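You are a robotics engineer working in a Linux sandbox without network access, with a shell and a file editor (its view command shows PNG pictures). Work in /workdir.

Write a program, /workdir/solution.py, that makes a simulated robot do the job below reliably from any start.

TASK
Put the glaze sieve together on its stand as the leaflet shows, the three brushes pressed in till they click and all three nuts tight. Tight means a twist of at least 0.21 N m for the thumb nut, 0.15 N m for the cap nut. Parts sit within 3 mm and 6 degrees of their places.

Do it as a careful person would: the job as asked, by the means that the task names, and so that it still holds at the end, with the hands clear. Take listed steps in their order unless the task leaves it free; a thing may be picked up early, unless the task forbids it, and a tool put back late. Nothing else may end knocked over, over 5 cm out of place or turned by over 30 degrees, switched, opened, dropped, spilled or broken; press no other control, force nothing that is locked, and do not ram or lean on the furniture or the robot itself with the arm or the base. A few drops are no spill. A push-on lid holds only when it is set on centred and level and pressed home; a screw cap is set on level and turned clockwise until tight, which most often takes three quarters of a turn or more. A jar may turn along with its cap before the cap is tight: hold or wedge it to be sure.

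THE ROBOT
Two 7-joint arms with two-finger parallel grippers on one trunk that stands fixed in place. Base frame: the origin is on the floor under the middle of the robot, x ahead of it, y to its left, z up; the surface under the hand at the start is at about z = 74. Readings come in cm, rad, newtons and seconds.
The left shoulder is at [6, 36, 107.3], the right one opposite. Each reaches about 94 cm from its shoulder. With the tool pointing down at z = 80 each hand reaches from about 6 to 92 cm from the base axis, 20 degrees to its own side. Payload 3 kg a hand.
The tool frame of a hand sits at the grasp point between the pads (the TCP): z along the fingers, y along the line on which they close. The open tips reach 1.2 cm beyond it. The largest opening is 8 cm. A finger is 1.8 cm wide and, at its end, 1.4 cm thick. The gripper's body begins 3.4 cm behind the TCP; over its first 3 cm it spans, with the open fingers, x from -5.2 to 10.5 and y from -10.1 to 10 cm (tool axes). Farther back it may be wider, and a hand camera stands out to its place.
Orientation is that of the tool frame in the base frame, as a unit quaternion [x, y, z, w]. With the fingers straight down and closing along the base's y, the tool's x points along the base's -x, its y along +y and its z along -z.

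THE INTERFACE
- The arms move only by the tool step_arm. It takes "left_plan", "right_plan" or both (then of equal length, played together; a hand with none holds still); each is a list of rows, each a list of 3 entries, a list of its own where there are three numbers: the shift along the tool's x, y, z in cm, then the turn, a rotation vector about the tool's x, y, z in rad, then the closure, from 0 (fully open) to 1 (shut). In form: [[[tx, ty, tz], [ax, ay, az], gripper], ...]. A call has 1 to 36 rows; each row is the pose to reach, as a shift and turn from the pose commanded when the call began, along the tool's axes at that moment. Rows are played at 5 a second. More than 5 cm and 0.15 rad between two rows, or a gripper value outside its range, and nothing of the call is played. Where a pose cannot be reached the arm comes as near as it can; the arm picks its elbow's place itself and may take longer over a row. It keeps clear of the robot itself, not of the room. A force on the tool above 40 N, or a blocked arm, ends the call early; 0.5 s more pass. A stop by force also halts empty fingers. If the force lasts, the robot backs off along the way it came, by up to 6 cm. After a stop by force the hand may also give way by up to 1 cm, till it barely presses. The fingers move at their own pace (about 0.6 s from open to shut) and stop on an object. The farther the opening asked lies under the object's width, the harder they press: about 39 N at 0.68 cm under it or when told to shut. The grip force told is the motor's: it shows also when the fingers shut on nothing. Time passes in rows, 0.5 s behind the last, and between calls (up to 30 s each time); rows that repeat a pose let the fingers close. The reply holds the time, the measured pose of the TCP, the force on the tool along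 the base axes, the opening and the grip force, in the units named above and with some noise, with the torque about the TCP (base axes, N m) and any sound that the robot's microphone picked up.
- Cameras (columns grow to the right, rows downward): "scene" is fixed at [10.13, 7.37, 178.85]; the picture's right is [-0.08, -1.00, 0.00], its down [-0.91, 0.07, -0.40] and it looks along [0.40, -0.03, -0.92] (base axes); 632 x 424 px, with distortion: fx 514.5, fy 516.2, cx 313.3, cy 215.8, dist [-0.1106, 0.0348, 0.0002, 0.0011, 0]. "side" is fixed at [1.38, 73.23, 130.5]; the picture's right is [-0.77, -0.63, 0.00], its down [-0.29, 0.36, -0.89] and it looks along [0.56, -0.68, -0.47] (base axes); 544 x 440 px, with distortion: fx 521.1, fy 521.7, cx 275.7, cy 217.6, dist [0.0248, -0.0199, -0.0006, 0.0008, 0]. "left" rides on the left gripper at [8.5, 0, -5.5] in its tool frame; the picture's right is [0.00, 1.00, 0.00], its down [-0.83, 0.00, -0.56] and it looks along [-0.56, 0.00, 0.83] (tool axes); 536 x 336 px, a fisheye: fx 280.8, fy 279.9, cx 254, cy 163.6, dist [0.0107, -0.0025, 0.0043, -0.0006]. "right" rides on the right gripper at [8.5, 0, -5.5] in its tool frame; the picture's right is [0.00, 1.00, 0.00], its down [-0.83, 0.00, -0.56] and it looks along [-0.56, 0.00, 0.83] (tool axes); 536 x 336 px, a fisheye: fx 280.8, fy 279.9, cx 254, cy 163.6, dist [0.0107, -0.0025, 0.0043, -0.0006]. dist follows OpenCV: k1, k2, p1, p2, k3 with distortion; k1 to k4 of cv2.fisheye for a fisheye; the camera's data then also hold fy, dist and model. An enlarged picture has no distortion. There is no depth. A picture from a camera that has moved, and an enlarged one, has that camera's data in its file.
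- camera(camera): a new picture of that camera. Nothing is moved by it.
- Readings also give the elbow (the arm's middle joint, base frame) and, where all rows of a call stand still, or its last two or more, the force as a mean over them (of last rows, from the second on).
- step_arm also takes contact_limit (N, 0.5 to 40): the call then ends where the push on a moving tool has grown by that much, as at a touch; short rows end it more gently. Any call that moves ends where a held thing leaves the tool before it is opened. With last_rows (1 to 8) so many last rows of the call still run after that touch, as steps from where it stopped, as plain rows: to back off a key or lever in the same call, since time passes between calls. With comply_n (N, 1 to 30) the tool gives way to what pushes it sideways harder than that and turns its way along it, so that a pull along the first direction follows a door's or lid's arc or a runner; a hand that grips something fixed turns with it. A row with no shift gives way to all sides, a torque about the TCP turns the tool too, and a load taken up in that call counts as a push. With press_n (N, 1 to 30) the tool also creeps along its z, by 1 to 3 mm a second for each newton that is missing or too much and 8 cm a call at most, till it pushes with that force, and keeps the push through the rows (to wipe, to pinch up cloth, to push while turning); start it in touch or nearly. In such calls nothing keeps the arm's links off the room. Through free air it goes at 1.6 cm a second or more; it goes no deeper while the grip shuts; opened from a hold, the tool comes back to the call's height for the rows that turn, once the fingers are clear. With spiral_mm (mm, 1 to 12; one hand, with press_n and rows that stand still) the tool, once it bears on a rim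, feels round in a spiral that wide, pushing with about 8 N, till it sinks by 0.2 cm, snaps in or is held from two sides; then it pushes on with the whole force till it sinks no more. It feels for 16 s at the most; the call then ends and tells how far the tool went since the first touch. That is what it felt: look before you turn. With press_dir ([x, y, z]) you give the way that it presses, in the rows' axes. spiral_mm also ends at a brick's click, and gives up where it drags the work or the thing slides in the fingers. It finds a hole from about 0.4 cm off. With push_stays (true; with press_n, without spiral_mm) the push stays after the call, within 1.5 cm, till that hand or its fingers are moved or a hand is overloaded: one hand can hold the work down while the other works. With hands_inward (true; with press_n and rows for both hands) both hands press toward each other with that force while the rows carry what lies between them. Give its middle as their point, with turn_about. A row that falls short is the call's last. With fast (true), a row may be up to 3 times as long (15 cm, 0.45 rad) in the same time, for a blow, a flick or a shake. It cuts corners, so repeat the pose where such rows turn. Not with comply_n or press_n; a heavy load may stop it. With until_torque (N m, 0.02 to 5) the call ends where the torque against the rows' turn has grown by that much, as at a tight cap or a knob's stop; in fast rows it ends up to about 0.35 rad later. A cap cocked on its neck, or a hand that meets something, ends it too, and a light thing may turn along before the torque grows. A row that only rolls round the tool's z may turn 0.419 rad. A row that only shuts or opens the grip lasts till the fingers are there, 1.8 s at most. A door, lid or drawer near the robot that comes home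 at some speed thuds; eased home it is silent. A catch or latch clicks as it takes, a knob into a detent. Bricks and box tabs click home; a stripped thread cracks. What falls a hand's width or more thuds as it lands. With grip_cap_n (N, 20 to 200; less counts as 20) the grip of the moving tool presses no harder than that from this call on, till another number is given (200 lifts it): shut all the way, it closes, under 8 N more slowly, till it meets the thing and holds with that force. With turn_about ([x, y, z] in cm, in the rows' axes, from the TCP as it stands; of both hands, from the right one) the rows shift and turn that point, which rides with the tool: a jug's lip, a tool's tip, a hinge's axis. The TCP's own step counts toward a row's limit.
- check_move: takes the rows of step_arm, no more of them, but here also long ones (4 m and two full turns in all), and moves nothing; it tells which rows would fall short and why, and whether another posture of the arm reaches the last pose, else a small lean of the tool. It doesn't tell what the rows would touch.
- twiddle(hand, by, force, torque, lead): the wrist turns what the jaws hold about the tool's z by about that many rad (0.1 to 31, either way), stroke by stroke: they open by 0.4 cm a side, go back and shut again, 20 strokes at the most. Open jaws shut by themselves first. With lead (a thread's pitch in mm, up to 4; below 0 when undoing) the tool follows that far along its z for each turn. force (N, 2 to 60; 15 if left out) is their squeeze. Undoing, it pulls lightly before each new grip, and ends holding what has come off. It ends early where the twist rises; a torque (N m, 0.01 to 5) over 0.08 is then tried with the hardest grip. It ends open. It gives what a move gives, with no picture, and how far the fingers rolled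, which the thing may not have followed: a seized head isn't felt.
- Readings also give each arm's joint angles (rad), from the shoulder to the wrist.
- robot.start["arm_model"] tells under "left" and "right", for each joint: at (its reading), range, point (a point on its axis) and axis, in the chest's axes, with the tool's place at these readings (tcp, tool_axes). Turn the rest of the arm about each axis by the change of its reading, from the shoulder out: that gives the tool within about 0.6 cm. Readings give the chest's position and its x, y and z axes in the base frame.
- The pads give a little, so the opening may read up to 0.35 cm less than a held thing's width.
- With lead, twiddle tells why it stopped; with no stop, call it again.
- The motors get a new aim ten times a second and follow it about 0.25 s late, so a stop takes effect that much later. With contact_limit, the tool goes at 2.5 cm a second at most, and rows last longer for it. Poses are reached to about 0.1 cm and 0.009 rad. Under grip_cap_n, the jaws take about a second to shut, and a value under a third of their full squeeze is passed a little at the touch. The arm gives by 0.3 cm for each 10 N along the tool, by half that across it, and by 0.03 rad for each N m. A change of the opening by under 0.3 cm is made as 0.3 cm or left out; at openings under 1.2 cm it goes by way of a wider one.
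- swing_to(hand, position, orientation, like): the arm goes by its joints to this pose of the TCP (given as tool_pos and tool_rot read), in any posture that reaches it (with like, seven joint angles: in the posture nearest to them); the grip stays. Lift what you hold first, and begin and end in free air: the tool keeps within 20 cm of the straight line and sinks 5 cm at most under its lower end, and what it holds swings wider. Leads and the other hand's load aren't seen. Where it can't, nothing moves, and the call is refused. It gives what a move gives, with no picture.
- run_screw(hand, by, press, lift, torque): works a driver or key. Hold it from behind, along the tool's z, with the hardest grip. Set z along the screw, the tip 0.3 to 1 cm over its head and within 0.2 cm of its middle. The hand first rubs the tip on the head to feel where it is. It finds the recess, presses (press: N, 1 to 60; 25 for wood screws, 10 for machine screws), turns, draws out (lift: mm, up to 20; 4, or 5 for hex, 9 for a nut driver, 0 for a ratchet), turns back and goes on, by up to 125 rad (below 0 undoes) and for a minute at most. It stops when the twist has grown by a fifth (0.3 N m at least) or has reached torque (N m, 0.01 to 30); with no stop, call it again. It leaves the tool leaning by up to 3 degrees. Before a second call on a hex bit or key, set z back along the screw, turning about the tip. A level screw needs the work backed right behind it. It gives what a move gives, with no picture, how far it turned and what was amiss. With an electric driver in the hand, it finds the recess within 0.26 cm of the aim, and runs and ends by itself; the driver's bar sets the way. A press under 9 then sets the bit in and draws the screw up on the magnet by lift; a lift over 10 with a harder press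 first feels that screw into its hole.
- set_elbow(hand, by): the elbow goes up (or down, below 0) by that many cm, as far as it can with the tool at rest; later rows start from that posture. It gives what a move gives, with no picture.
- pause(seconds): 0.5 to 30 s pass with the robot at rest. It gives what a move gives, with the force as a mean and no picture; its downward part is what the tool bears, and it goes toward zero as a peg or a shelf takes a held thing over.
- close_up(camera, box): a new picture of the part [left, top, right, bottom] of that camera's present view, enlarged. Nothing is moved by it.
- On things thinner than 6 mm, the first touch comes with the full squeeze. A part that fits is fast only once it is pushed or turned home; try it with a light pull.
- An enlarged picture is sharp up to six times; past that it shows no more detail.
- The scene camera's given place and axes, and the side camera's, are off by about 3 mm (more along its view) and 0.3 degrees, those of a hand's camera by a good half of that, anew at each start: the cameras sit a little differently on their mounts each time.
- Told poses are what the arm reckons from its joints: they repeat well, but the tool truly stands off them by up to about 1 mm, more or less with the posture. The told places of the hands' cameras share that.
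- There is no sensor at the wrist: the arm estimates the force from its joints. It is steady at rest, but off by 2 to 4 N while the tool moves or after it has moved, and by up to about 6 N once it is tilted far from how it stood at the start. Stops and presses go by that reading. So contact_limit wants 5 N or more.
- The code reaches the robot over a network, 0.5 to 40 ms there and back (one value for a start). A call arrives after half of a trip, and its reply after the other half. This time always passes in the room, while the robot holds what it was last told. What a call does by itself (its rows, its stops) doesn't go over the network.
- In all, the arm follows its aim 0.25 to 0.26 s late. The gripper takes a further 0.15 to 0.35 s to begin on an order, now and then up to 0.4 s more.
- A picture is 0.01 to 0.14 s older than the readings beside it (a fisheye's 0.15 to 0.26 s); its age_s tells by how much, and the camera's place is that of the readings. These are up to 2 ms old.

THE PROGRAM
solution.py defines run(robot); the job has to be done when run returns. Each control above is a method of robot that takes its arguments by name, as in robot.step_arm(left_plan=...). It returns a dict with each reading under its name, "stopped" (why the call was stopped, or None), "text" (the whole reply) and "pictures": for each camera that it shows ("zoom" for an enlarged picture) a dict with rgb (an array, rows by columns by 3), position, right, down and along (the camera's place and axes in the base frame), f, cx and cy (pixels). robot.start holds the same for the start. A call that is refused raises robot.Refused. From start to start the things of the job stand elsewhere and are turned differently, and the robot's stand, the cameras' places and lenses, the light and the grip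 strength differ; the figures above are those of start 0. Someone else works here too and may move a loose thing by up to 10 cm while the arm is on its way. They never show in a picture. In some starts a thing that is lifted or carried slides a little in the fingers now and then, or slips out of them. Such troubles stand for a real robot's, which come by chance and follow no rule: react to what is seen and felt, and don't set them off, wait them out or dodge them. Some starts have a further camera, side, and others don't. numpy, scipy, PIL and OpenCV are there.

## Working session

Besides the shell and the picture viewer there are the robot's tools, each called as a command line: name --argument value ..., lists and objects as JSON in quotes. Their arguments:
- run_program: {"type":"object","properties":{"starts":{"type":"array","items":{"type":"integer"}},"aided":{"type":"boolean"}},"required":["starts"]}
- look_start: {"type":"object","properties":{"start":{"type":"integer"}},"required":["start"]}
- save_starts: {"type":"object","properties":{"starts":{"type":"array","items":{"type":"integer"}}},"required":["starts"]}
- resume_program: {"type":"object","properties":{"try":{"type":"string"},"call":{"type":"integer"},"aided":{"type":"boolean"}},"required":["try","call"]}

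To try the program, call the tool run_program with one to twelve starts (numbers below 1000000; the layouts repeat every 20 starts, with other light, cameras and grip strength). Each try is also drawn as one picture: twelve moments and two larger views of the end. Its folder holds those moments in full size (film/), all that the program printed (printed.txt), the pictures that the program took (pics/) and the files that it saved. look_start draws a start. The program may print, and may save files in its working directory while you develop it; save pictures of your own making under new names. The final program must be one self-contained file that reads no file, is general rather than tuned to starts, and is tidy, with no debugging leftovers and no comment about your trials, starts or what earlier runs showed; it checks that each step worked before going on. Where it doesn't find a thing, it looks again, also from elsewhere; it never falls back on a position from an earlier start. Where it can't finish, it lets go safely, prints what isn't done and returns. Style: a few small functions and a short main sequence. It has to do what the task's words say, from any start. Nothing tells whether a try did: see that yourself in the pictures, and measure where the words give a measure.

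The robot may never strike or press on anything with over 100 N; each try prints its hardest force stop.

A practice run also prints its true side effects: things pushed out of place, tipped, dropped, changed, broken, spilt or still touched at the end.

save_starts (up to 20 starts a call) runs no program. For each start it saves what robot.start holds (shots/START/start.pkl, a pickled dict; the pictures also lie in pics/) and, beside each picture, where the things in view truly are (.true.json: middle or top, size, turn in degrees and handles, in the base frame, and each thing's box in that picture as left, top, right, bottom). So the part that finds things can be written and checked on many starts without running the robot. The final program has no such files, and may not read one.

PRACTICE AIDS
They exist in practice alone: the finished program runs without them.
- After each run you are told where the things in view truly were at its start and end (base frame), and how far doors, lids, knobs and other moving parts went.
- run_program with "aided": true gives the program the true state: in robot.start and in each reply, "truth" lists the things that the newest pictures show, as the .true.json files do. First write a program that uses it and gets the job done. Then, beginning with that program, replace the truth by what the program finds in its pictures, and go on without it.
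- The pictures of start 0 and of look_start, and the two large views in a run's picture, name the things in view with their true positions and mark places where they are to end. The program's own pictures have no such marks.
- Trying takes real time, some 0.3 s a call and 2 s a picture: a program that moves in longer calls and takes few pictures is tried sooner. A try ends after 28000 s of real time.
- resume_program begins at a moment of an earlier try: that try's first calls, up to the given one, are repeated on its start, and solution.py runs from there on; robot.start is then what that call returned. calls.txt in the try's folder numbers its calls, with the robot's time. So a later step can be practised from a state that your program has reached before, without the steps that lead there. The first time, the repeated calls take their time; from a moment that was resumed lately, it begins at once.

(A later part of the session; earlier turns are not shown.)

```bash
cd /workdir && sed -n 466,762p src/d_job.py
```

```text
def is_seated(bench, arm, part, seat):
    """Looks, from more than one side if need be, whether a part that was let go sits in its place."""
    kind, place = part.kind, arm.frame[:3, 3]
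    for turn in (None, -60, 60):
        if turn:
            bench.bring(arm, arm.upright(place + (0, 0, 6), turn))
        picture = arm.view(part.middle, kind.shape.radius + (5 if kind.shape is BRUSH else 1.5))
        if kind.shape is BRUSH:
            find_seat(bench, arm, picture, seat, (kind.shape, part.frame))
        target = nearest_spin(kind, seat.target(kind), part.frame)
        seen, share = best_fit(picture, kind.shape, (target, raised(target, (part.frame - target)[2, 3])),
                               (0.15, 0.15, 0.2, 2, 2, 2), [*bench.things(), arm.body])
        miss = (seen - target)[:3, 3]
        if share > 0.4 and norm(miss[:2]) < 0.4 and -0.4 < miss[2] < kind.slack and tilt_of(seen) < 9:
            part.frame = target
            return True
    return False


def leave_seated(bench, plan, seat):
    """Lets go of a part that was set in. One that does not stay home is taken again and eased down."""
    arm, kind, hand = plan.arm, plan.arm.load, plan.arm.frame
    for _ in range(3):
        part = let_go(arm, plan.grip.opening)
        if is_seated(bench, arm, part, seat):
            return part
        bench.bring(arm, raised(hand, 0.4))
        arm.grasp(kind, raised(part.frame, 0.4), plan.grip.width)
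        arm.feel_in()
    raise Trouble(f"the {kind.name} does not sit in its place")


def mount(bench, name, on=STAND, at=(0, 0), yaw=0, finish=None):
    """Sets a part onto the stand or onto a part that is there; `finish` is done before the hand lets go."""
    base = next((part for part in bench.mounted if on in part.kind.shape), None)
    seat = Seat(on, base.frame if base else bench.stand, pose((*at, 0), yaw))
    bring_forward(bench)
    plan = fetch(bench, name, seat.target(KINDS[name]))
    bench.sounds.clear()
    set_in(bench, plan, seat)
    if finish:
        finish(bench, plan.arm, seat)
    bench.mounted.append(leave_seated(bench, plan, seat))
    bench.tried.clear()
    if on in ROTOR:
        base.frame = seat.base


def put_away(bench, arm):
    """Puts the held part back where it was taken, if need be from a fresh posture; failing that, in the open."""
    in_the_open = arm.upright(bench.free_spot(arm.load, [arm]))
    for afresh, place in ((False, arm.taken_at), (True, arm.taken_at), (True, in_the_open)):
        with suppress(Trouble):
            if afresh:
                arm.swing([48, 20 * arm.sign, 110])
            stand_down(bench, arm, place)
        if not arm.load:
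            return
    raise Trouble(f"the {arm.load.name} can't be put down")


def free_hands(bench):
    """Lets go of everything and takes both hands away."""
    for arm in bench.arms:
        if arm.load:
            put_away(bench, arm)
        if arm.closure == 1:
            arm.open(min(arm.width + 1.5, 8))
        if (rise := TABLE + 15 - arm.frame[2, 3]) > 0:
            arm.follow(arm.line(arm.frame, raised(arm.frame, rise), 1))
    bench.park()


# ---------------------------------------------------------------- the steps

def mount_rotor(bench):
    mount(bench, "rotor", on=SCREEN, yaw=yaw_of(bench.stand) + 60 - yaw_of(bench.part("screen").frame))


def press_brush(bench):
    """Presses the brush that was just set into its ring with the shut fingers, till it clicks.

    The upright hand backs the shaft meanwhile: else the rotor tips and the screen takes the push.
    """
    brush = bench.mounted[-1]
    outward = bearing(brush.middle - bench.part("rotor").frame[:3, 3])
    above = pose(brush.frame[:3, 3] + (0, 0, 5.25), outward, 190)
    arm = bench.handiest(lambda _: above)
    arm.open(0)
    bench.bring(arm, above)
    for inward, force in ((0.25, 22), (0.4, 28), (0.1, 32), (0.55, 32), (0.25, 34)):
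        if not bench.heard("snap", "click"):
            arm.settle(pose(above[:3, 3] - inward * heading(outward), outward, 180))
            arm.lower(2.5, force)
            arm.move(raised(arm.frame, 0.6), above, step=0.5)
    if not bench.heard("snap", "click"):
        raise Trouble("the brush does not click")


def press_bush(bench):
    """Presses the bush home with the finger tips, one on each side of the shaft, and feels how high it stands."""
    place = bench.part("bush").frame[:3, 3] + (0, 0, 3.45)
    arm = bench.handiest(lambda arm: arm.upright(place))
    arm.open(2.1)
    bench.bring(arm, raised(arm.upright(place), 3))
    for force in (26, 32):
        arm.settle(raised(arm.upright(place), 1.2))
        arm.lower(2.8, force)
        if arm.frame[2, 3] < place[2] + 0.2:
            arm.move(raised(arm.frame, 4), step=0.8)
            return
    raise Trouble("the bush does not go home")


def read_rotor(bench):
    """Measures how the rotor is turned: the square on its shaft leaves four ways, and the rings tell which."""
    rotor = bench.part("rotor")
    square = moved(rotor.frame, SQUARE.middle)
    arm = bench.handiest(lambda arm: arm.upright(square))
    arm.open(5)
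    bench.bring(arm, arm.upright(square) @ pose((-3, 0, -5.2)))
    others = [*bench.things(rotor), arm.body]
    frame, share = best_fit(arm.view(square, 2.2), SQUARE, [rotor.frame @ pose(yaw=yaw) for yaw in range(0, 90, 10)],
                            (0.22, 0.22, 0, 0, 0, 4), others)
    if share < 0.66:
        raise Trouble("the square of the shaft can't be made out")
    picture = arm.view(rotor.middle, 7)
    rotor.frame = max((frame @ pose(yaw=yaw) for yaw in range(0, 360, 90)),
                      key=lambda way: fit(picture, ROTOR, way, (0, 0, 0, 1.5, 1.5, 1), others, pose(square))[1])


def blocking_poses(bench, helper, direction):
    """The way of a level hand whose open fingers go round the knob of a crank that points in this direction."""
    return [helper.home, pose((55, 36 * helper.sign, 108), -90 * helper.sign, 135),
            *(pose(bench.stand[:3, 3] + out * heading(direction) + (0, 0, up), direction + 180, 80)
              for out, up in ((19, 32), (19, 19.2), (11, 19.2), (5.8, 19.2)))]


def turn_to_helper(bench, arm, seat):
    """Turns the crank that was just set on to where one hand can hold it while the other reaches the shaft."""
    now, axis = yaw_of(arm.frame @ arm.held), pose(seat.base[:3, 3])

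    def turned(angle):
        return axis @ pose((0, 0, 0.15), angle) @ inv(axis) @ arm.frame

    def effort(option):
        helper, turn = option
        turner = bench.other(helper)
        return (max(map(helper.strain, blocking_poses(bench, helper, now + turn))) + abs(turn) / 150
                + turner.strain(turner.upright(arm.frame[:3, 3])))

    options = [(helper, (yaw_of(bench.stand) + helper.sign * side - now) % 360 - back)
               for helper, side, back in product(bench.arms, (58, 122), (0, 360))]
    for helper, turn in sorted(options, key=effort):
        if (abs(arm.twist(arm.frame[:3, 3], yaw_of(arm.frame)) + turn) < 158
                and arm.reaches(turned(turn), raised(turned(turn), 5))
                and helper.reaches(*blocking_poses(bench, helper, now + turn))):
            arm.move(*map(turned, np.linspace(0, turn, int(abs(turn) / 5) + 2)))
            seat.base = axis @ pose(yaw=turn) @ inv(axis) @ seat.base
            return
    raise Trouble("no hand can hold the crank")


def close_on(bench, arm, nut):
    """Puts an upright, open hand round a nut that sits on its thread."""
    def hand():
        return arm.upright(nut.frame[:3, 3] + (0, 0, 1.5))
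    if gap(arm.frame, hand()) > 1:
        arm.open(4.2)
        bench.bring(arm, raised(hand(), 2.5))
        find_nut(arm, nut)
        arm.settle(raised(hand(), 2.5))
    arm.settle(hand())


def find_nut(arm, nut):
    picture, guesses = arm.view(nut.middle, 3.5), (nut.frame, raised(nut.frame, -0.4))
    for aside, least in ((0.1, 0.56), (0.2, 0.4)):
        seen, share = best_fit(picture, nut.kind.shape, guesses, (aside, aside, 0.25, 0, 0, 0), [arm.body])
        if share > least:
            nut.frame = seen
            return
    raise Trouble(f"the {nut.kind.name} is not on its thread")


def tighten(bench, arm, nut, pitch, torque, height):
    for _ in range(8):
        close_on(bench, arm, nut)
        reply = arm.call("twiddle", hand=arm.side, by=15, force=15, torque=torque, lead=pitch)
        find_nut(arm, nut)
        if "torque asked" in (reply["stopped"] or "") and nut.frame[2, 3] < TABLE + height + 0.25:
            return
    raise Trouble(f"the {nut.kind.name} does not get tight")


def tighten_thumb_nut(bench):
    nut = bench.mounted[-1]
    arm = bench.arms[int(moved(inv(bench.stand), nut.middle)[1] < 0)]
    tighten(bench, arm, nut, pitch=1.25, torque=0.32, height=14.2)


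def mount_crank(bench):
    read_rotor(bench)
    mount(bench, "crank", on=SQUARE, yaw=-90, finish=turn_to_helper)


def crank_direction(bench):
    """Sees from above where the crank points. It droops a little as long as its nut is loose."""
    crank = bench.part("crank")
    axis, turns = crank.frame[:3, 3], [pose(yaw=yaw) for yaw in range(0, 360, 5)]
    for view, _, _, hand in bench.viewpoints(axis - (0, 0, 8)):
        with suppress(Trouble):
            picture = view(axis, 9)
            found = [frame for _, frame in scan(picture, CRANK, turns, axis, 1)[:3]]
            guesses = [frame @ pose(tilt=droop) for frame in (*found, crank.frame) for droop in (0, 5)]
            frame, share = best_fit(picture, CRANK, guesses, (0.2, 0.2, 0, 0, 0, 3), bench.things(crank) + hand)
            if share > 0.48:
                crank.frame = pose(axis, yaw_of(frame))
                return yaw_of(frame)
    raise Trouble("the crank can't be made out on the shaft")


def tighten_cap_nut(bench):
    """One hand turns the cap nut while the other keeps the crank from turning along."""
    nut, direction = bench.part("cap nut"), crank_direction(bench)
    helper = bench.arms[int(wrap(direction - yaw_of(bench.stand)) < 0)]
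    arm, (*way, at_knob) = bench.other(helper), blocking_poses(bench, helper, direction)
    close_on(bench, arm, nut)
    helper.open(3.4)
    helper.move(*way, step=2.5)
    try:
        helper.creep(at_knob)
        helper.open(2.4)
        tighten(bench, arm, nut, pitch=1.0, torque=0.25, height=16.85)
    finally:
        helper.open(3.4)
        helper.move(way.pop(), step=1)
        helper.move(*reversed(way))


def point_crank(bench):
    """Turns the crank clockwise by the cap nut till it points to the right, as in the leaflet's view from above."""
    nut = bench.part("cap nut")
    arm = bench.handiest(lambda arm: arm.upright(nut.middle))
    for _ in range(5):
        turn = crank_direction(bench) - yaw_of(bench.stand) + 90
        if abs(wrap(turn)) < 5:
            return
        close_on(bench, arm, nut)
        arm.call("twiddle", hand=arm.side, by=max(float(np.radians(turn % 360 - 2)), 0.1), force=15)
    raise Trouble("the crank does not point to the right")


STEPS = [
    ("screen", partial(mount, name="screen")),
    ("rotor", mount_rotor),
    *(step for n, ring in enumerate(RINGS, 1) for step in (
        (f"brush {n}", partial(mount, name="brush", on=ROTOR, at=ring)),
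        (f"pressing brush {n} in", press_brush))),
    ("hopper", partial(mount, name="hopper", on=SCREEN)),
    ("bridge", partial(mount, name="bridge", yaw=90)),
    ("bush", partial(mount, name="bush", on=BRIDGE)),
    ("pressing the bush in", press_bush),
    *(step for side, y in (("left", POST), ("right", -POST)) for step in (
        (f"{side} thumb nut", partial(mount, name="thumb nut", at=(0, y))),
        (f"tightening the {side} thumb nut", tighten_thumb_nut))),
    ("crank", mount_crank),
    ("cap nut", partial(mount, name="cap nut", on=SQUARE)),
    ("tightening the cap nut", tighten_cap_nut),
    ("turning the crank to the right", point_crank)]


def attempt(bench, step):
    """Does a step. After a mishap it lets go, looks where the parts are now and tries again."""
    for thorough in (False, False, True, False, True):
        try:
            return step(bench)
        except Trouble as trouble:
            print(f"{trouble}; looking again")
        free_hands(bench)
        bench.survey(thorough)
    step(bench)


def run(robot):
    bench, to_do = Bench(robot), list(STEPS)
    try:
        get_ready(bench)
        while to_do:
            attempt(bench, to_do[0][1])
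            to_do.pop(0)
        print("The sieve is together.")
    except (Trouble, robot.Refused) as trouble:
        print(f"Stopped: {trouble}. Not done: {', '.join(map(first, to_do))}.")
    with suppress(Trouble, robot.Refused):
        free_hands(bench)
```

```bash
cd /workdir && cat src/a_geo.py
```

```text
"""Assembles the glaze sieve on its stand, in the order of the leaflet.

Lengths are in cm and angles in degrees; a pose is a 4x4 matrix. Every thing is described by one
solid model, which serves to find it in pictures, to tell what hides what, and to keep the hands clear.
"""
from collections import Counter
from contextlib import suppress
from dataclasses import dataclass, replace
from functools import lru_cache, partial
from itertools import combinations, islice, permutations, product
from operator import attrgetter, itemgetter

import cv2
import numpy as np
from numpy.linalg import inv, norm
from scipy.spatial import ConvexHull
from scipy.spatial.transform import Rotation

TABLE = 74.0
first, by_cost = itemgetter(0), attrgetter("cost")


class Trouble(Exception):
    """A step did not work."""


# ---------------------------------------------------------------- poses

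def pose(at=(0, 0, 0), yaw=0.0, tilt=0.0, spin=0.0):
    """A frame at a point, turned about z, then about its own y, then about its own z."""
    frame = np.eye(4)
    frame[:3, :3] = Rotation.from_euler("ZYZ", [yaw, tilt, spin], degrees=True).as_matrix()
    frame[:3, 3] = at
    return frame


def moved(frame, points):
    return np.asarray(points, float) @ frame[:3, :3].T + frame[:3, 3]


def raised(frame, height):
    return pose((0, 0, height)) @ frame


def on_table(point):
    return np.array([point[0], point[1], TABLE])


def gap(a, b):
    return norm(a[:3, 3] - b[:3, 3])


def unit(v):
    return v / (norm(v, axis=-1, keepdims=True) + 1e-12)


def heading(yaw):
    return np.array([np.cos(np.radians(yaw)), np.sin(np.radians(yaw)), 0.0])


def bearing(v):
    return np.degrees(np.arctan2(v[1], v[0]))


def yaw_of(frame):
    return bearing(frame[:3, 1]) - 90


def tilt_of(frame):
    return np.degrees(np.arccos(np.clip(frame[2, 2], -1, 1)))


def wrap(angle, period=360):
    return (angle + period / 2) % period - period / 2


# ---------------------------------------------------------------- solids

class Round:
    """An upright cylinder or cone (r may be a pair: below, above). A cut is open above, and below at the foot."""

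    def __init__(self, z0, z1, r, colour=None, at=(0, 0), cut=False):
        self.z, self.r = np.array([z0, z1], float), np.broadcast_to(r, 2).astype(float)
        self.at, self.colour, self.cut = np.array([*at, 0.0]), colour, cut
        self.bottom, self.top = (z0 or -3, z1 + 3) if cut else (z0, z1)

    def distance(self, p):
        radius = np.interp(p[..., 2], self.z, self.r)
        side = np.hypot(p[..., 0] - self.at[0], p[..., 1] - self.at[1]) - radius
        ends = np.maximum(self.bottom - p[..., 2], p[..., 2] - self.top)
        return np.where((side > 0) & (ends > 0), np.hypot(side, ends), np.maximum(side, ends))

    def ring(self, z, r, step):
        a = np.linspace(0, 2 * np.pi, int(2 * np.pi * r / step) + 4, endpoint=False)
        out = np.c_[np.cos(a), np.sin(a), 0 * a]
        return self.at + r * out + (0, 0, z), np.cross((0, 0, 1), out)

    def edges(self, step, eye):
        """Points and directions of the two rims and of the two outlines seen from the eye."""
        lines = [self.ring(z, r, step) for z, r in zip(self.z, self.r)]
        away = eye - self.at - (0, 0, self.z[0])
        reach = self.r[0] + np.diff(self.r)[0] / np.diff(self.z)[0] * away[2]
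        if abs(reach) < norm(away[:2]) and not self.cut:
            half = np.degrees(np.arccos(reach / norm(away[:2])))
            for out in (heading(bearing(away) - half), heading(bearing(away) + half)):
                lines.append(line(*(self.at + r * out + (0, 0, z) for z, r in zip(self.z, self.r)), step))
        return lines

    def surface(self, step):
        outline = [(0, self.z[0]), *zip(self.r, self.z), (0, self.z[1])]
        rings = [p for a, b in zip(outline, outline[1:])
                 for p in np.linspace(a, b, int(norm(np.subtract(a, b)) / step) + 2)]
        return np.vstack([self.ring(z, r, step)[0] for r, z in rings])


class Hull:
    """The convex solid round some corners. A cut goes right through along z."""

    def __init__(self, corners, colour=None, cut=False):
        self.hull, self.colour, self.cut = ConvexHull(corners), colour, cut
        planes = np.unique(self.hull.equations.round(6), axis=0)
        self.planes = planes[planes[:, 2] == 0] if cut else planes

    def distance(self, p):
        return (p @ self.planes[:, :3].T + self.planes[:, 3]).max(axis=-1)

    def edges(self, step, eye):
        hull = self.hull
        return [line(*hull.points[np.delete(face, k)], step)
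                for i, face in enumerate(hull.simplices) for k, j in enumerate(hull.neighbors[i])
                if i < j and hull.equations[i, :3] @ hull.equations[j, :3] < 0.6]

    def surface(self, step):
        points = []
        for corners in self.hull.points[self.hull.simplices]:
            n = int(norm(corners - np.roll(corners, 1, axis=0), axis=1).max() / step) + 1
            points.append(np.array([(i, j, n - i - j) for i in range(n + 1) for j in range(n + 1 - i)]) @ corners / n)
        return np.vstack(points)


def line(a, b, step):
    n = int(norm(b - a) / step) + 1
    return a + np.outer((np.arange(n) + 0.5) / n, b - a), np.tile(unit(b - a), (n, 1))


def box(x, y, z, colour=None, cut=False):
    return Hull(list(product(x, y, z)), colour, cut)


def both(a):
    return -a, a


class Shape:
    """Solids that are added or cut away in their order."""

    def __init__(self, *solids):
        self.solids = solids
        self.colour = next((solid.colour for solid in solids if solid.colour), None)
        self.low, self.high = self.surface().min(axis=0), self.surface().max(axis=0)
        self.middle = (self.low + self.high) / 2
        self.radius = norm(self.surface() - self.middle, axis=1).max()

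    def __contains__(self, piece):
        return set(piece.solids) <= set(self.solids)

    def distance(self, p):
        d = np.full(p.shape[:-1], 99.0)
        for solid in self.solids:
            d = np.maximum(d, -solid.distance(p)) if solid.cut else np.minimum(d, solid.distance(p))
        return d

    def edges(self, step, eye):
        lines = [edge for solid in self.solids for edge in solid.edges(step, eye)]
        points, directions = (np.vstack(column) for column in zip(*lines))
        keep = thinned(points, step / 4)
        keep = keep[abs(self.distance(points[keep])) < 0.02]
        return points[keep], directions[keep]

    @lru_cache(maxsize=None)
    def surface(self, step=0.5, colour=None):
        points = np.vstack([s.surface(step) for s in self.solids if colour in (None, s.colour)])
        points = points[abs(self.distance(points)) < 0.02]
        return points[thinned(points, step / 2)]


def thinned(points, step):
    return np.unique(np.round(points / step), axis=0, return_index=True)[1]


# ---------------------------------------------------------------- the things

POST = 9.7
RING_OUT = 3.3
KNOB = 5.2
RINGS = [RING_OUT * heading(a)[:2] for a in (0, 120, 240)]

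STAND = Shape(
    Round(5.6, 7, 7.6, "green"), box(both(2), both(11.1), (5.6, 7), "green"),
    Round(6.4, 7, 6.2, cut=True), Round(0, 6.4, 5.3, cut=True), Round(0, 4.6, (3.2, 6.25)),
    *(solid for side in both(1) for solid in (
        box(both(5.5), (8.6 * side, 12 * side), (0, 0.6), "green"),
        box(both(2), (8.9 * side, 11.1 * side), (0.6, 5.6), "green"),
        Round(7, 13, 0.8, at=(0, POST * side)), Round(13, 15.45, 0.4, at=(0, POST * side)),
        Round(15.45, 15.6, (0.4, 0.3), at=(0, POST * side)))))
SCREEN = Shape(
    Round(0, 1.3, 6.1), Round(1.3, 1.4, (6.1, 6.0)), Round(0.4, 1.4, 5.3, "yellow", cut=True),
    Round(0.4, 1.8, 1.1), Round(1.8, 3.4, 0.6), Round(3.4, 3.6, (0.6, 0.45)))
SQUARE = Shape(
    box(both(0.49), both(0.49), (7.5, 8.35)),
    Hull([(x, y, z) for half, z in ((0.49, 8.35), (0.34, 8.6)) for x, y in product(both(half), repeat=2)]),
    Round(8.6, 9.58, 0.29), Round(9.58, 9.7, (0.29, 0.2)))
ROTOR = Shape(
    *(Round(0, 0.7, 1.68, "orange", at) for at in RINGS), *(Round(0, 0.7, 1.17, at=at, cut=True) for at in RINGS),
    Round(0, 2.45, 1.2, "orange"), Round(2.45, 2.75, (1.2, 0.85), "orange"), Round(2.75, 7.5, 0.7), *SQUARE.solids)
BRUSH = Shape(
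    Round(0, 1.05, (1.0, 1.05)), Round(1.05, 1.95, 1.1), Round(1.95, 3.2, 1.4, "blue"),
    Round(3.2, 3.35, (1.4, 1.25), "blue"))
HOPPER = Shape(
    Round(0, 1.4, 6.6, "white"), Round(1.4, 6, (6.6, 7.8), "white"),
    Round(0, 1.4, 6.2, "white", cut=True), Round(1.4, 6, (6.2, 7.4), "white", cut=True))
BRIDGE = Shape(
    box(both(11.2), both(1.7), (0, 1.2), "white"), Round(0, 1.2, 1.13, cut=True),
    *(Round(0, 1.2, 0.5, at=(x, 0), cut=True) for x in both(POST)))
BUSH = Shape(
    Round(0, 0.17, (0.92, 1.07), "yellow"), Round(0.17, 1.2, 1.07, "yellow"), Round(1.2, 2.2, 1.5, "yellow"),
    Round(0, 2.2, 0.76, cut=True))
NUT = Shape(Round(0, 0.42, 0.8, "black"), Round(0.42, 1.5, 1.48, "black"), Round(0, 1.5, 0.4, cut=True))
CRANK = Shape(
    Hull([(x, side * y, z) for x, y in ((-1.15, 0.8), (-0.7, 1.15), (5.7, 0.9), (6.25, 0.5))
          for side in both(1) for z in (0, 1.2)], "red"),
    box(both(0.54), both(0.54), (0, 1.2), cut=True), Round(1.2, 4.1, 0.85, at=(KNOB, 0)),
    Round(4.1, 4.6, (0.85, 0.6), at=(KNOB, 0)))
CAP = Shape(Round(0, 0.42, 0.8, "yellow"), Round(0, 0.42, 0.32, cut=True), Round(0.42, 1.7, 1.27, "yellow"))

# What rises over the stand once a part is on.
OUTLINES = {"rotor": Shape(Round(8, 18, 0.8)), "hopper": Shape(Round(7, 13, 7.8)),
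            "bridge": Shape(box(both(1.7), both(11.2), (13, 15.8))), "crank": Shape(Round(15.7, 20.3, 6.2))}


def panel(across, up):
    """The wedge under a rectangle of the leaflet's sloping face."""
    face = moved(pose(tilt=-55), list(product(up, across, [0])))
    return Hull(np.r_[face, face * (1, 1, 0)])


LEAFLET = Shape(panel(both(21), (0, 29.7)), panel(both(10.25), (0.7, 26.3)), panel((0, 20.5), (0.7, 26.3)),
                panel(both(20.5), (9.2, 17.8)))


def pads(width):
    return Shape(*(box(both(0.9), (side * width / 2, side * (width / 2 + 0.94)), (-0.47, 1.01)) for side in both(1)))


@lru_cache(maxsize=None)
def gripper(width):
    """A hand with this opening, in its tool frame."""
    def finger(side):
        def section(z, half, inner, outer):
            return [(x, side * (width / 2 + y), z) for x in both(half) for y in (inner, outer)]
        return (Hull(section(1.15, 0.9, 0, 1.45) + section(-0.8, 0.9, 0, 1.45)),
                Hull(section(-0.8, 0.9, 0.7, 1.45) + section(-2.5, 1.05, 1.7, 2.6)),
                Hull(section(-2.5, 1.05, 1.0, 2.6) + section(-3.4, 1.05, 1.0, 2.6)))

    def profile(outline, half):
        return Hull([(x, y, z) for x, z in outline for y in both(half)])

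    return Shape(
        *finger(-1), *finger(1),
        profile([(side * x, z) for x, z in ((2.05, -3.4), (2.6, -8), (3.15, -9.3), (3.15, -11.3)) for side in both(1)], 10.2),
        Round(-26, -11.2, 4.6), box(both(3.3), (0, 9.2), (-15, -11.3)), box((-5.2, -2.8), both(1.25), (-8.2, -4.6)),
        profile([(9.3, -4.8), (10.9, -7), (8.9, -8.4), (7.2, -6.3)], 1.3),
        profile([(2.6, -8.9), (2.9, -9.9), (8.2, -7.9), (7.8, -6.8)], 0.5))


HAND_CAMERA = (8.5, 0, -5.5)
WRIST = Shape(Round(-5.8, 9, 5.4), Round(9, 13.3, (5.4, 4.4)), box((0, 20), both(5.4), (-5.8, 12)))


def distance_to(things, points, most=2.0):
    """How far each point lies from the nearest of the things, given as (shape, pose)."""
    flat = points.reshape(-1, 3)
    nearest = np.full(len(flat), most)
    for shape, frame in things:
        local = moved(inv(frame), flat)
        near = (abs(local - shape.middle) < shape.high - shape.middle + most).all(axis=1)
        if near.any():
            nearest[near] = np.minimum(nearest[near], shape.distance(local[near]))
    return nearest.reshape(points.shape[:-1])


@dataclass(eq=False)
class Grip:
    """A pose of the hand in a part's frame. Only a fitting grip serves to set the part in."""
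    hand: np.ndarray
    width: float
    cost: float
    fitting: bool

    @property
    def opening(self):
        return max(self.width + 1.2, 2.2)


LEANS = (-35, -27, -20, -10, 0, 10, 20, 27, 35, 45, 55)


def grips(width, tips, leans=LEANS, x=0.0, yaws=(0,), cost=0.0, fitting=True):
    """Grips that lean about the line of closing, with the finger tips this high over the part's foot."""
    return [Grip(pose((x, 0, tips + heading(abs(lean)) @ (1.15, 0.9, 0)), yaw, 180 + lean),
                 width, cost + abs(lean) / 15, fitting) for lean in leans for yaw in yaws]


def sideways(plain):
    """The same grips with the hand tipped toward one finger, for tight places."""
    return [Grip(grip.hand @ pose(yaw=90, tilt=roll, spin=-90), grip.width, grip.cost + 4, False)
            for grip in plain for roll in both(8)]


def by_waist(width, height, x=0.0, yaws=(0,)):
    """Grips for a toppled part that close across its axis."""
    return [Grip(pose((x, 0, height), yaw, tilt) @ pose((0, 0, -0.3)), width, 2, False)
            for yaw in yaws for tilt in range(-125, 126, 10)]


def by_ends(length, x=0.0, yaws=(0,)):
    """Grips for a toppled part that close along its axis."""
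    return [Grip(pose((x, 0, length / 2), yaw, 90, spin) @ pose((0, 0, -0.3)), length, 5, False)
            for yaw in yaws for spin in both(90)]


def small_grips(width, tips, waist, length):
    plain = grips(width, tips) + by_ends(length)
    return plain + sideways(plain) + by_waist(width, waist)


@dataclass(eq=False)
class Kind:
    name: str
    shape: Shape
    period: int     # it looks the same when turned by so much; 0 if it is round
    seat: float     # the height of its foot over the table once it is set in
    rise: float     # how far above that it begins to go in
    grips: list
    toppled: tuple  # the other ways in which it can lie, as (tilt, spin)
    slack: float = 0.22  # how much higher it may stand when it is let go

    def alike(self, frame):
        return [frame @ pose(yaw=spin) for spin in range(0, 360, self.period or 10)]

    def lying(self, yaw, tilt=0, spin=0):
        """Its pose when it rests on z = 0 with its middle over the origin."""
        turn = pose(yaw=yaw, tilt=tilt, spin=spin)
        x, y, _ = moved(turn, self.shape.middle)
        return pose((-x, -y, -moved(turn, self.shape.surface())[:, 2].min())) @ turn

    def turns(self, tilt=0, spin=0):
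        period = 360 if tilt % 180 else self.period
        return [self.lying(yaw, tilt, spin) for yaw in np.arange(0, period or 1, 35 / self.shape.radius)]


ROUND = range(0, 360, 10)
ON_SIDE_OR_HEAD = ((90, 0), (180, 0))
KINDS = {kind.name: kind for kind in (
    Kind("screen", SCREEN, 0, 6.4, 0.6, grips(1.15, 2.05, (-20, -10, 0, 10, 20, 30)), ()),
    Kind("rotor", ROTOR, 120, 8.2, 1.8,
         grips(1.35, 5.7, LEANS[:-2], yaws=ROUND[:12]) + by_waist(1.35, 5.4, yaws=[60]), ((108.6, 60),)),
    Kind("brush", BRUSH, 0, 6.95, 1.95, small_grips(2.7, 2.2, 2.6, 3.3), ((78, 0), *ON_SIDE_OR_HEAD), slack=0.55),
    Kind("hopper", HOPPER, 0, 7.0, 0.8, grips(0.4, 4.5, (-45, 45, 55), 7.5, both(90)), ()),
    Kind("bridge", BRIDGE, 180, 13.0, 2.6, grips(3.4, 0.2, [35], 1) + grips(3.4, 0.2, [-24], -1.6, cost=2), ()),
    Kind("bush", BUSH, 0, 13.0, 4.9, small_grips(2.95, 1.35, 1.7, 2.2), ((68, 0), *ON_SIDE_OR_HEAD), slack=0.95),
    Kind("thumb nut", NUT, 0, 15.0, 0.6, small_grips(2.9, 0.3, 0.9, 1.45), ON_SIDE_OR_HEAD),
    Kind("crank", CRANK, 360, 15.7, 2.2,
         grips(2.15, 0.2, (-20, -10, 0, 10), 0.6) + grips(1.7, 2.5, x=KNOB, yaws=ROUND, fitting=False)
         + by_waist(1.7, 3.2, KNOB, both(90)) + by_ends(1.2, 1.8, ROUND), ((90, 90), (90, -90))),
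    Kind("cap nut", CAP, 0, 17.4, 0.5, small_grips(2.5, 0.4, 1.0, 1.8), ON_SIDE_OR_HEAD))}
```

```bash
cd /workdir && cat src/b_vision.py src/c_arm.py
```

```text
# ---------------------------------------------------------------- seeing

CELL = 0.2
SURE = 0.55
HUES = {"red": (358, 10, 0.2), "orange": (20, 10, 0.25), "yellow": (44, 14, 0.2), "green": (183, 25, 0.06),
        "blue": (220, 15, 0.2)}


class Picture:
    """A camera picture that can be read at points of the room."""

    def __init__(self, data, correction=pose(), tint=1):
        self.data, self.eye = data, moved(correction, data["position"])
        self.axes = np.array([data["right"], data["down"], data["along"]]) @ correction[:3, :3].T
        self.rgb = np.float32(data["rgb"] / tint)
        self.size = np.array(self.rgb.shape[1::-1])

    def project(self, points):
        data, seen = self.data, (points - self.eye) @ self.axes.T
        flat = seen[..., :2] / np.maximum(seen[..., 2:], 0.05)
        if "dist" in data:
            r, k = norm(flat, axis=-1, keepdims=True) + 1e-9, data["dist"]
            t = np.arctan(r) if data.get("model") == "fisheye" else np.minimum(r, 1.5)
            flat = flat / r * t * (1 + k[0] * t ** 2 + k[1] * t ** 4)
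        return flat * (data["f"], data.get("fy", data["f"])) + (data["cx"], data["cy"])

    def grain(self, point):
        """The size of a pixel at that point."""
        return max((point - self.eye) @ self.axes[2], 1) / self.data["f"]

    def colours(self, grid, blur):
        smooth = cv2.GaussianBlur(self.rgb, (0, 0), blur)
        return cv2.remap(smooth, np.float32(self.project(grid)), None, cv2.INTER_LINEAR, borderMode=cv2.BORDER_REPLICATE)

    def box(self, point, radius):
        """The part of the picture that shows a ball round that point."""
        middle, half = self.project(point), radius / norm(point - self.eye) * self.data["f"]
        corners = np.clip([middle - half, middle + half], 0, self.size)
        if np.ptp(corners, axis=0).min() < 10:
            raise Trouble("it is out of sight")
        return corners.ravel().tolist()

    def frames(self, points):
        return (abs(self.project(points) - self.size / 2) < self.size / 2 - 3).all(axis=-1)

    def unhidden(self, points, things, depth=20):
        steps = np.r_[0.1, np.arange(0.25, depth, max(0.3, depth / 70))]
        steps = np.minimum(steps, norm(self.eye - points, axis=1, keepdims=True) - 2)
        rays = points[:, None] + steps[..., None] * unit(self.eye - points)[:, None]
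        return distance_to(things, rays, 0.1).min(axis=1, initial=1) > -0.02


def colour_cast(data):
    """How a camera tints the grey table."""
    picture, spots = Picture(data), np.array(list(product(range(36, 80, 2), range(-46, 47, 2), [TABLE])))
    grey = np.median(picture.colours(spots[None, picture.frames(spots)], 1)[0], axis=0)
    return grey / grey.mean()


def likeness(rgb, colour):
    """How much each pixel is of that colour, from 0 to 1."""
    hue, saturation, value = cv2.split(cv2.cvtColor(rgb, cv2.COLOR_RGB2HSV))
    if colour in HUES:
        middle, width, least = HUES[colour]
        return np.exp(-(wrap(hue - middle) / width) ** 4) * np.clip(saturation / least - 1, 0, 1)
    around = cv2.morphologyEx(value, cv2.MORPH_CLOSE if colour == "black" else cv2.MORPH_OPEN, np.ones((25, 25)))
    return np.clip(abs(np.log((value + 1) / (around + 1))) * 6 - 0.6, 0, 1) * (saturation * value < 0.25 * value + 5)


def edge_field(rgb):
    """Edges as complex numbers: twice the angle of their normal, with a length of up to 1."""
    light = np.log(rgb + 25)
    light -= 0.8 * cv2.GaussianBlur(light, (0, 0), 2)
    slope = (cv2.Sobel(light, -1, 1, 0) + 1j * cv2.Sobel(light, -1, 0, 1)) / 8
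    return (slope ** 2).sum(axis=2) / ((abs(slope) ** 2).sum(axis=2) + 0.05 ** 2)


def match_map(picture, shape, turns, centre, half):
    """For the places round a centre: how well the shape matches there, and in which of its turns."""
    level = centre[2] + moved(turns[0], shape.middle)[2]
    depth = picture.eye[2] - level

    def flattened(points):
        on_level = picture.eye + (points - picture.eye) * depth / (picture.eye[2] - points[:, 2:])
        return (on_level - centre)[:, :2] / CELL

    def cues(frame):
        def shown(points):
            return picture.unhidden(moved(frame, points), [(shape, frame)], 2 * shape.radius)
        points, directions = shape.edges(0.25 * shape.radius ** 0.6, moved(inv(frame), picture.eye))
        keep = shown(points)
        at, ahead = (flattened(moved(frame, p[keep])) for p in (points, points + directions / 100))
        yield "edge", at, -(unit(ahead - at) @ (1, -1j)) ** 2 / len(at)
        if shape.colour:
            points = shape.surface(0.6 * shape.radius ** 0.5, shape.colour)
            at = flattened(moved(frame, points[shown(points)]))
            yield "colour", at, np.full(len(at), 1 / max(len(at), 1))

    templates = [list(cues(pose(centre) @ turn)) for turn in turns]
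    margin = int(max(abs(at).max(initial=0) for template in templates for _, at, _ in template)) + 2
    span = np.arange(-half - margin, half + margin + 1) * CELL
    grid = np.dstack([*np.meshgrid(span + centre[0], span + centre[1]), np.full((len(span),) * 2, level)])
    rgb = picture.colours(grid, np.clip(0.6 * CELL / picture.grain(centre), 0.4, 8))
    maps = {"edge": edge_field(rgb), "colour": likeness(rgb, shape.colour)}

    def response(cue, at, weights):
        column, row = np.rint(at).astype(int).T + margin
        windows = np.lib.stride_tricks.sliding_window_view(maps[cue], (2 * half + 1,) * 2)
        found = np.tensordot(weights.astype(maps[cue].dtype), windows[row, column], 1).real
        return found if cue == "edge" else np.interp(found, (0, 0.6), (0.7 if shape.colour == "white" else 0.1, 1))

    scores = np.array([np.prod([response(*cue) for cue in template], axis=0) for template in templates])
    return scores.max(axis=0), scores.argmax(axis=0)


def scan(picture, shape, turns, centre, reach):
    """The likeliest poses of a shape that stands within reach of a centre, the best first."""
    tiles = int(np.ceil(reach / (norm(picture.eye - centre) * min(0.2, 0.5 / shape.middle[2]))))
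    half, found = int(reach / tiles / CELL) + 1, []
    for x, y in product(np.arange(1 - tiles, tiles, 2) * reach / tiles, repeat=2):
        tile = centre + np.array((x, y, 0))
        if tiles == 1 or picture.frames(tile + half * CELL * np.array(list(product((-1, 0, 1), (-1, 0, 1), [0])))).any():
            score, turn = match_map(picture, shape, turns, tile, half)
            for row, column in np.argwhere((score > 0.08) & (score == cv2.dilate(score, np.ones((7, 7))))):
                place = tile + CELL * np.array((column - half, row - half, 0))
                found.append((score[row, column], pose(place) @ turns[turn[row, column]]))
    return sorted(found, key=first, reverse=True)


def candidates(picture, shape, turns, centre, reach, others):
    """The results of a scan that are neither inside other things nor mostly hidden by them."""
    for match, frame in scan(picture, shape, turns, centre, reach):
        if distance_to(others, moved(frame, shape.middle)) > 0.85:
            if picture.unhidden(moved(frame, shape.surface(shape.radius / 2)), others, 35).mean() > 0.35:
                yield match, frame


def edge_marks(picture, shape, frame, others, reach):
    """The shape's visible edge points, the direction across each, and the picture's edges along that."""
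    grain = max(picture.grain(moved(frame, shape.middle)), 0.012)
    points, along = shape.edges(0.1 * shape.radius ** 0.5, moved(inv(frame), picture.eye))
    points, along = moved(frame, points), along @ frame[:3, :3].T
    across = np.cross(along, unit(points - picture.eye))
    keep = picture.frames(points) & (norm(across, axis=1) > 0.3)
    keep[keep] = picture.unhidden(points[keep], [(shape, frame), *others])
    if keep.sum() < 12:
        raise Trouble("it is out of sight")
    points, along, across = points[keep], along[keep], unit(across[keep])
    offsets = np.arange(-reach - 4 * grain, reach + 4 * grain, grain / 2)
    grid = points[:, None] + offsets[:, None] * across[:, None]
    light = np.log(25 + sum(picture.colours(grid + k * grain * along[:, None], 0.8) for k in (-2, 0, 2)) / 3)
    slope = norm(np.gradient(light, axis=1), axis=2)
    peaks = slope * (slope == cv2.dilate(slope, np.ones((1, 7))))
    best = np.argsort(-peaks, axis=1)[:, :6]
    strength = np.take_along_axis(peaks, best, axis=1) ** 2
    return points, across, offsets[best], strength / (strength + 0.015 ** 2), max(1.3 * grain, 0.03)


def fit(picture, shape, frame, spread, others=(), pivot=None):
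    """Lays the shape's edges on the picture's. Gives the pose and the share of the edges that were found.

    The spread tells how far off the pose may be: along and about the pivot's x, y and z.
    """
    pivot = pose(frame[:3, 3]) if pivot is None else pivot
    sigma = np.r_[spread[:3], np.radians(spread[3:])]
    reach = 2 * (sigma[:3].max() + sigma[3:].max() * shape.radius) + 0.1

    def changed(change):
        step = pose(change[:3] * sigma[:3])
        step[:3, :3] = Rotation.from_rotvec(change[3:] * sigma[3:]).as_matrix()
        return pivot @ step @ inv(pivot) @ frame

    change, trials = np.zeros(6), np.r_[np.zeros((1, 6)), np.random.default_rng(0).normal(size=(40, 6))]
    for scale in (1, 0.2):
        points, across, offsets, strength, blur = edge_marks(picture, shape, changed(change), others, reach * scale + 0.05)
        lever = np.c_[across @ pivot[:3, :3], np.cross(points - pivot[:3, 3], across) @ pivot[:3, :3]] * sigma
        offsets = offsets + (lever @ change)[:, None]
        guesses, trust = change + trials * scale, 40 / blur ** 2 / len(points)
        for width in np.r_[np.geomspace(max(reach * scale / 5, blur), blur, 7), blur, blur]:
            miss = offsets - (guesses @ lever.T)[..., None]
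            match = strength * np.exp(-0.5 * (miss / width) ** 2)
            miss, match = np.take_along_axis(miss, match.argmax(axis=2)[..., None], 2), match.max(axis=2)
            weighted = trust * match[:, None] * lever.T
            guesses = guesses + np.linalg.solve(weighted @ lever + np.eye(6), weighted @ miss - guesses[..., None])[..., 0]
        winner = np.argmax(match.mean(axis=1) - (guesses ** 2).sum(axis=1) / 120)
        change = guesses[winner]
    return changed(change), match[winner].mean()


def best_fit(picture, shape, frames, spread, others=()):
    return max((fit(picture, shape, frame, spread, others) for frame in frames), key=itemgetter(1))


def fit_leaning(picture, shape, frame, others):
    """Fits a part that has come to rest with one side on another thing."""
    for _ in range(3):
        frame, share = fit(picture, shape, frame, (0.3, 0.3, 0, 12, 12, 5), others)
        ray = picture.eye - frame[:3, 3]
        frame = pose(ray / ray[2] * (TABLE - moved(frame, shape.surface())[:, 2].min())) @ frame
    return frame, share


def readings_of(picture, kind, rest, centre, reach, others):
    """The ways to read a picture as a part that rests so: how sure each is, and its pose."""
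    on_side = rest[0] % 180
    spread = (0.15, 0.15, 0, 0, 0, 15 / kind.shape.radius if kind.period or on_side else 0)
    for turns in np.array_split(kind.turns(*rest), 6 if on_side else 1):
        for match, frame in islice(candidates(picture, kind.shape, turns, centre, reach, others), 1 if on_side else 2):
            with suppress(Trouble):
                if match > 0.18 or not on_side:
                    frame, share = fit(picture, kind.shape, frame, spread, others)
                    yield max((match + 2 * share) / 3, share - 0.07) - 0.03 * any(rest), frame


def recognise(picture, kind, guess, reach, others, fallen=True):
    """How surely a part of this kind lies within reach of a guessed pose, from 0 to 1, and its pose."""
    def merit(reading):
        """A nut on its head shows all the edges of an upright one, and a few faint ones more."""
        sure, frame = reading
        return sure + (tilt_of(frame) > 135) * (0.15 if tilt_of(guess) > 135 else 0.07)

    centre, best = on_table(moved(guess, kind.shape.middle)), (0, guess)
    for rest in ((0, 0), *kind.toppled * fallen):
        if best[0] < 0.72 or rest[0] == 180:
            best = max([best, *readings_of(picture, kind, rest, centre, reach, others)], key=merit)
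    if fallen and kind.shape.radius > 4 and 0.3 < best[0] < SURE:
        for start in (guess, best[1]):
            with suppress(Trouble):
                frame, share = fit_leaning(picture, kind.shape, start, others)
                if tilt_of(frame) > 5 and share > 0.62:
                    return SURE + 0.01, frame
    return best


# ---------------------------------------------------------------- the arms

class Skyline:
    """The height of the things over each spot: a hand that stays above it can come and go straight up."""
    CELL, SIZE = 0.2, 1200
    MARGINS = {1.6: 0, 0.8: 1, 0.4: 3}

    def __init__(self, things):
        top = np.full((self.SIZE, self.SIZE), TABLE, np.float32)
        for shape, frame in things:
            points = moved(frame, shape.surface())
            np.maximum.at(top, self.index(points), points[:, 2])
        self.tops = {margin: cv2.dilate(top, cv2.getStructuringElement(
            cv2.MORPH_ELLIPSE, (2 * round(margin / self.CELL) + 1,) * 2)) for margin in self.MARGINS}

    def index(self, points):
        return tuple(np.clip(np.rint(points[:, :2] / self.CELL + self.SIZE / 2), 0, self.SIZE - 1).astype(int).T)

    def room(self, points, margin=1.6):
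        """How far the points could sink, with a margin to all sides."""
        return (points[:, 2] - self.tops[margin][self.index(points)]).min()

    def tightness(self, points):
        return next((cost for margin, cost in self.MARGINS.items() if self.room(points, margin) > 0.08), np.inf)


class Arm:
    def __init__(self, robot, side, readings, sounds):
        self.robot, self.side, self.readings, self.sounds = robot, side, readings, sounds
        self.sign = 1 if side == "left" else -1
        self.shoulder = np.array([6, 36 * self.sign, 107.3])
        self.home = pose((35, 55 * self.sign, 110), 0, 180)
        self.lens, self.lens_frame = robot.camera(camera=side)["pictures"][side], self.frame
        self.correction, self.tint = pose(), colour_cast(self.lens)
        self.closure = float(np.clip(1 - self.width / 8, 0, 1))
        self.load = self.held = self.taken_at = self.least_width = None

    @property
    def frame(self):
        frame = pose(self.readings[self.side + "_tool_pos"])
        frame[:3, :3] = Rotation.from_quat(self.readings[self.side + "_tool_rot"]).as_matrix()
        return frame

    @property
    def width(self):
        return self.readings[self.side + "_width"]

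    @property
    def body(self):
        return gripper(round(self.width, 1)), self.frame

    def call(self, control, **arguments):
        try:
            reply = getattr(self.robot, control)(**arguments)
        except self.robot.Refused as refusal:
            raise Trouble(f"the {self.side} arm refused a move ({refusal})") from refusal
        self.readings.update(reply)
        self.sounds += [line for line in reply["text"].splitlines() if line.startswith("heard")]
        return reply

    def twist(self, place, yaw):
        """How far the wrist is turned from the middle of its range."""
        return wrap(yaw - bearing(place - self.shoulder) + 45 * self.sign)

    def upright(self, place, twist=0):
        """The pose with the fingers straight down and the wrist turned so far from the middle of its range."""
        return pose(place, twist - self.twist(place, 0), 180)

    def coordinates(self, frame):
        """A hand pose as x, y, z, yaw, roll and lean, with the yaw inside the wrist's range."""
        place = frame[:3, 3]
        yaw, roll, tilt = Rotation.from_matrix(frame[:3, :3]).as_euler("ZXY", degrees=True)
        return np.r_[place, self.twist(place, yaw) - self.twist(place, 0), roll, wrap(tilt - 180)]

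    def strain(self, frame):
        """How awkward a hand pose is for this arm."""
        twist = abs(self.twist(frame[:3, 3], yaw_of(frame)))
        wrist, forearm, _ = self.wrist_joint(frame)
        stretch = norm(wrist - self.shoulder)
        if twist > 152 or stretch > 70:
            return np.inf
        straightness = np.interp(forearm @ frame[:3, 2], (0.9, 1), (0, 3 * (stretch > 50)))
        crossing = max(0, -self.sign * bearing(wrist - self.shoulder) - 45)
        ahead, aside, _ = moved(pose(yaw=-bearing(forearm)), frame[:3, 2] - forearm)
        bent_back = max(0, ahead + 0.15 - 2 * abs(aside))
        return ((twist / 130) ** 2 + max(0, stretch - 53, 34 - stretch) ** 2 / 65 + straightness + (crossing / 8) ** 2
                + 8 * bent_back)

    def wrist_joint(self, frame):
        """For a hand pose: where the wrist is, and the directions of the forearm and of the wrist's axle."""
        way = moved(frame, (0, 0, -20.7)) - self.shoulder
        forearm = pose(yaw=bearing(way), tilt=108 - norm(way[:2]))[:3, 0]
        axle = unit(np.cross(forearm, frame[:3, 2]))
        return self.shoulder + way + 8.8 * np.cross(axle, frame[:3, 2]), forearm, axle

    def wrist(self, frame):
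        """Points on the wrist and the forearm for a hand pose; they stand out toward the other arm."""
        middle, forearm, axle = self.wrist_joint(frame)
        return middle - WRIST.surface(1.5) @ [forearm, np.cross(axle, forearm), axle * self.sign]

    def line(self, start, goal, step=4.0, turn=7.0):
        a, b = self.coordinates(start), self.coordinates(goal)
        count = int(max(norm((b - a)[:3]) / step, abs(b - a)[3:].sum() / turn)) + 1
        way = np.linspace(a, b, count + 1)[1:]
        frames = np.array([pose(place) for place in way[:, :3]])
        frames[:, :3, :3] = Rotation.from_euler("ZXY", way[:, 3:] + (0, 0, 180), degrees=True).as_matrix()
        return list(frames)

    def plan(self, frames):
        rows, last = [], np.zeros(3)
        for step in inv(self.frame) @ np.array(frames):
            turn = Rotation.from_matrix(step[:3, :3]).as_rotvec()
            last = turn + unit(turn) * 2 * np.pi * round((last - turn) @ unit(turn) / (2 * np.pi))
            rows.append([step[:3, 3].tolist(), last.tolist(), self.closure])
        return {self.side + "_plan": rows}

    def reaches(self, *goals):
        frames = [f for a, b in zip((self.frame, *goals), goals) for f in self.line(a, b, 20, 30)]
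        with suppress(self.robot.Refused):
            return "fall short" not in self.robot.check_move(**self.plan(frames))["text"]

    def follow(self, frames, **options):
        """Goes through the poses. Tells whether the hand got to the last one without being stopped."""
        for start in range(0, len(frames), 36):
            stretch = frames[start:start + 36]
            reply = self.call("step_arm", **self.plan(stretch), **options)
            if self.load and ("left the tool" in reply["text"] or self.width < self.least_width):
                name, self.load = self.load.name, None
                raise Trouble(f"the {name} slipped out of the fingers")
            if reply["stopped"] or "out of reach" in reply["text"] and gap(self.frame, stretch[-1]) > 1.5:
                return False
        return True

    def move(self, *goals, step=4.0, **options):
        frames = [f for a, b in zip((self.frame, *goals), goals) for f in self.line(a, b, step)]
        if not self.follow(frames, **options) or gap(self.frame, goals[-1]) > 1.5:
            raise Trouble(f"the {self.side} hand was held up on its way")

    def creep(self, goal):
        self.move(goal, step=0.5, contact_limit=12)

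    def settle(self, goal):
        self.creep(goal)
        for _ in range(5):
            miss = (goal - self.frame)[:3, 3]
            if norm(miss * (1, 1, 0.4)) > 0.05:
                self.follow([pose(0.6 * miss) @ self.frame])

    def lower(self, depth, force):
        """Pushes down, with this force at the most, and lets the push off."""
        goal = raised(self.frame, -depth)
        if self.follow(self.line(self.frame, goal, 0.15), contact_limit=force):
            self.follow([raised(self.frame, self.frame[2, 3] - goal[2, 3])])

    def feel_in(self):
        """Pushes down while it feels round for the way in."""
        self.follow([self.frame] * 10, press_n=9, spiral_mm=3, press_dir=(-self.frame[2, :3]).tolist())

    def travel(self, goal, sky):
        """Goes over the skyline to the goal, or to a pose straight above it. A wide load gets room to droop."""
        points, clearance = self.body[0].surface(), 3
        if self.load:
            points = np.r_[points, moved(self.held, self.load.shape.surface())]
            clearance = np.interp(self.load.shape.radius, (2, 8), (1.7, 3.4))
        way = [self.frame, *self.line(self.frame, goal, 1.5 if self.load else 2.5)]
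        heights = [f[2, 3] + clearance - sky.room(np.r_[moved(f, points), self.wrist(f)]) for f in way]
        heights[0], heights[-1] = max(heights[0], way[0][2, 3]), max(heights[-1], goal[2, 3])
        heights = [max(heights[max(i - 1, 0):i + 2]) for i in range(len(way))]
        heights = np.minimum(np.maximum.accumulate(heights), np.maximum.accumulate(heights[::-1])[::-1])
        way = [raised(f, height - f[2, 3]) for f, height in zip(way, heights)]
        for stretch, step in ((way[:1], 1.5), (way[1:], 3)):
            self.move(*stretch, step=step)
            self.raise_elbow()

    def raise_elbow(self):
        """Undoes the elbow's drift to the side, which brings the forearm down and the shoulder to its stop."""
        aside = heading(bearing(self.wrist_joint(self.frame)[0] - self.shoulder) + 90)
        if abs((self.readings[self.side + "_elbow"] - self.shoulder) @ aside) > 7:
            self.call("set_elbow", hand=self.side, by=30)

    def swing(self, place):
        """Gets the arm out of a posture from which it can't go straight."""
        self.follow(self.line(self.frame, raised(self.frame, place[2] - self.frame[2, 3]), 2))
        self.call("swing_to", hand=self.side, position=place, orientation=[0, 1, 0, 0],
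                  like=self.robot.start[self.side + "_joint angles"])

    def open(self, width):
        self.load, self.closure = None, 1 - width / 8
        self.follow([self.frame] * 3)

    def grasp(self, kind, part, width):
        self.closure = 1
        self.follow([self.frame] * 4)
        if abs(self.width - width) > 0.3 + 0.05 * width:
            raise Trouble(f"the fingers missed the {kind.name}")
        self.load, self.held, self.taken_at, self.least_width = kind, inv(self.frame) @ part, self.frame, self.width / 2

    def view(self, point=None, radius=0):
        """A picture from the hand's camera: all of it, or enlarged round a point."""
        self.call("pause", seconds=0.5)
        if point is None:
            data = self.robot.camera(camera=self.side)["pictures"][self.side]
        else:
            part = Picture(self.lens, self.frame @ inv(self.lens_frame)).box(point, radius)
            data = self.robot.close_up(camera=self.side, box=part)["pictures"]["zoom"]
        return Picture(data, self.frame @ self.correction @ inv(self.frame), self.tint)

    def calibrate(self):
        """Learns how the camera sits on its mount from where it sees the finger pads."""
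        for width in (4.5, 6, 3):
            self.open(width)
            picture = self.view(self.frame[:3, 3], width / 2 + 2.5)
            seen, share = fit(picture, pads(self.width), self.frame, (0.2,) * 3 + (0.15,) * 3, pivot=pose(picture.eye))
            if share > 0.55:
                self.correction = inv(seen) @ self.frame
                return
        raise Trouble(f"the {self.side} camera does not show the fingers")
```

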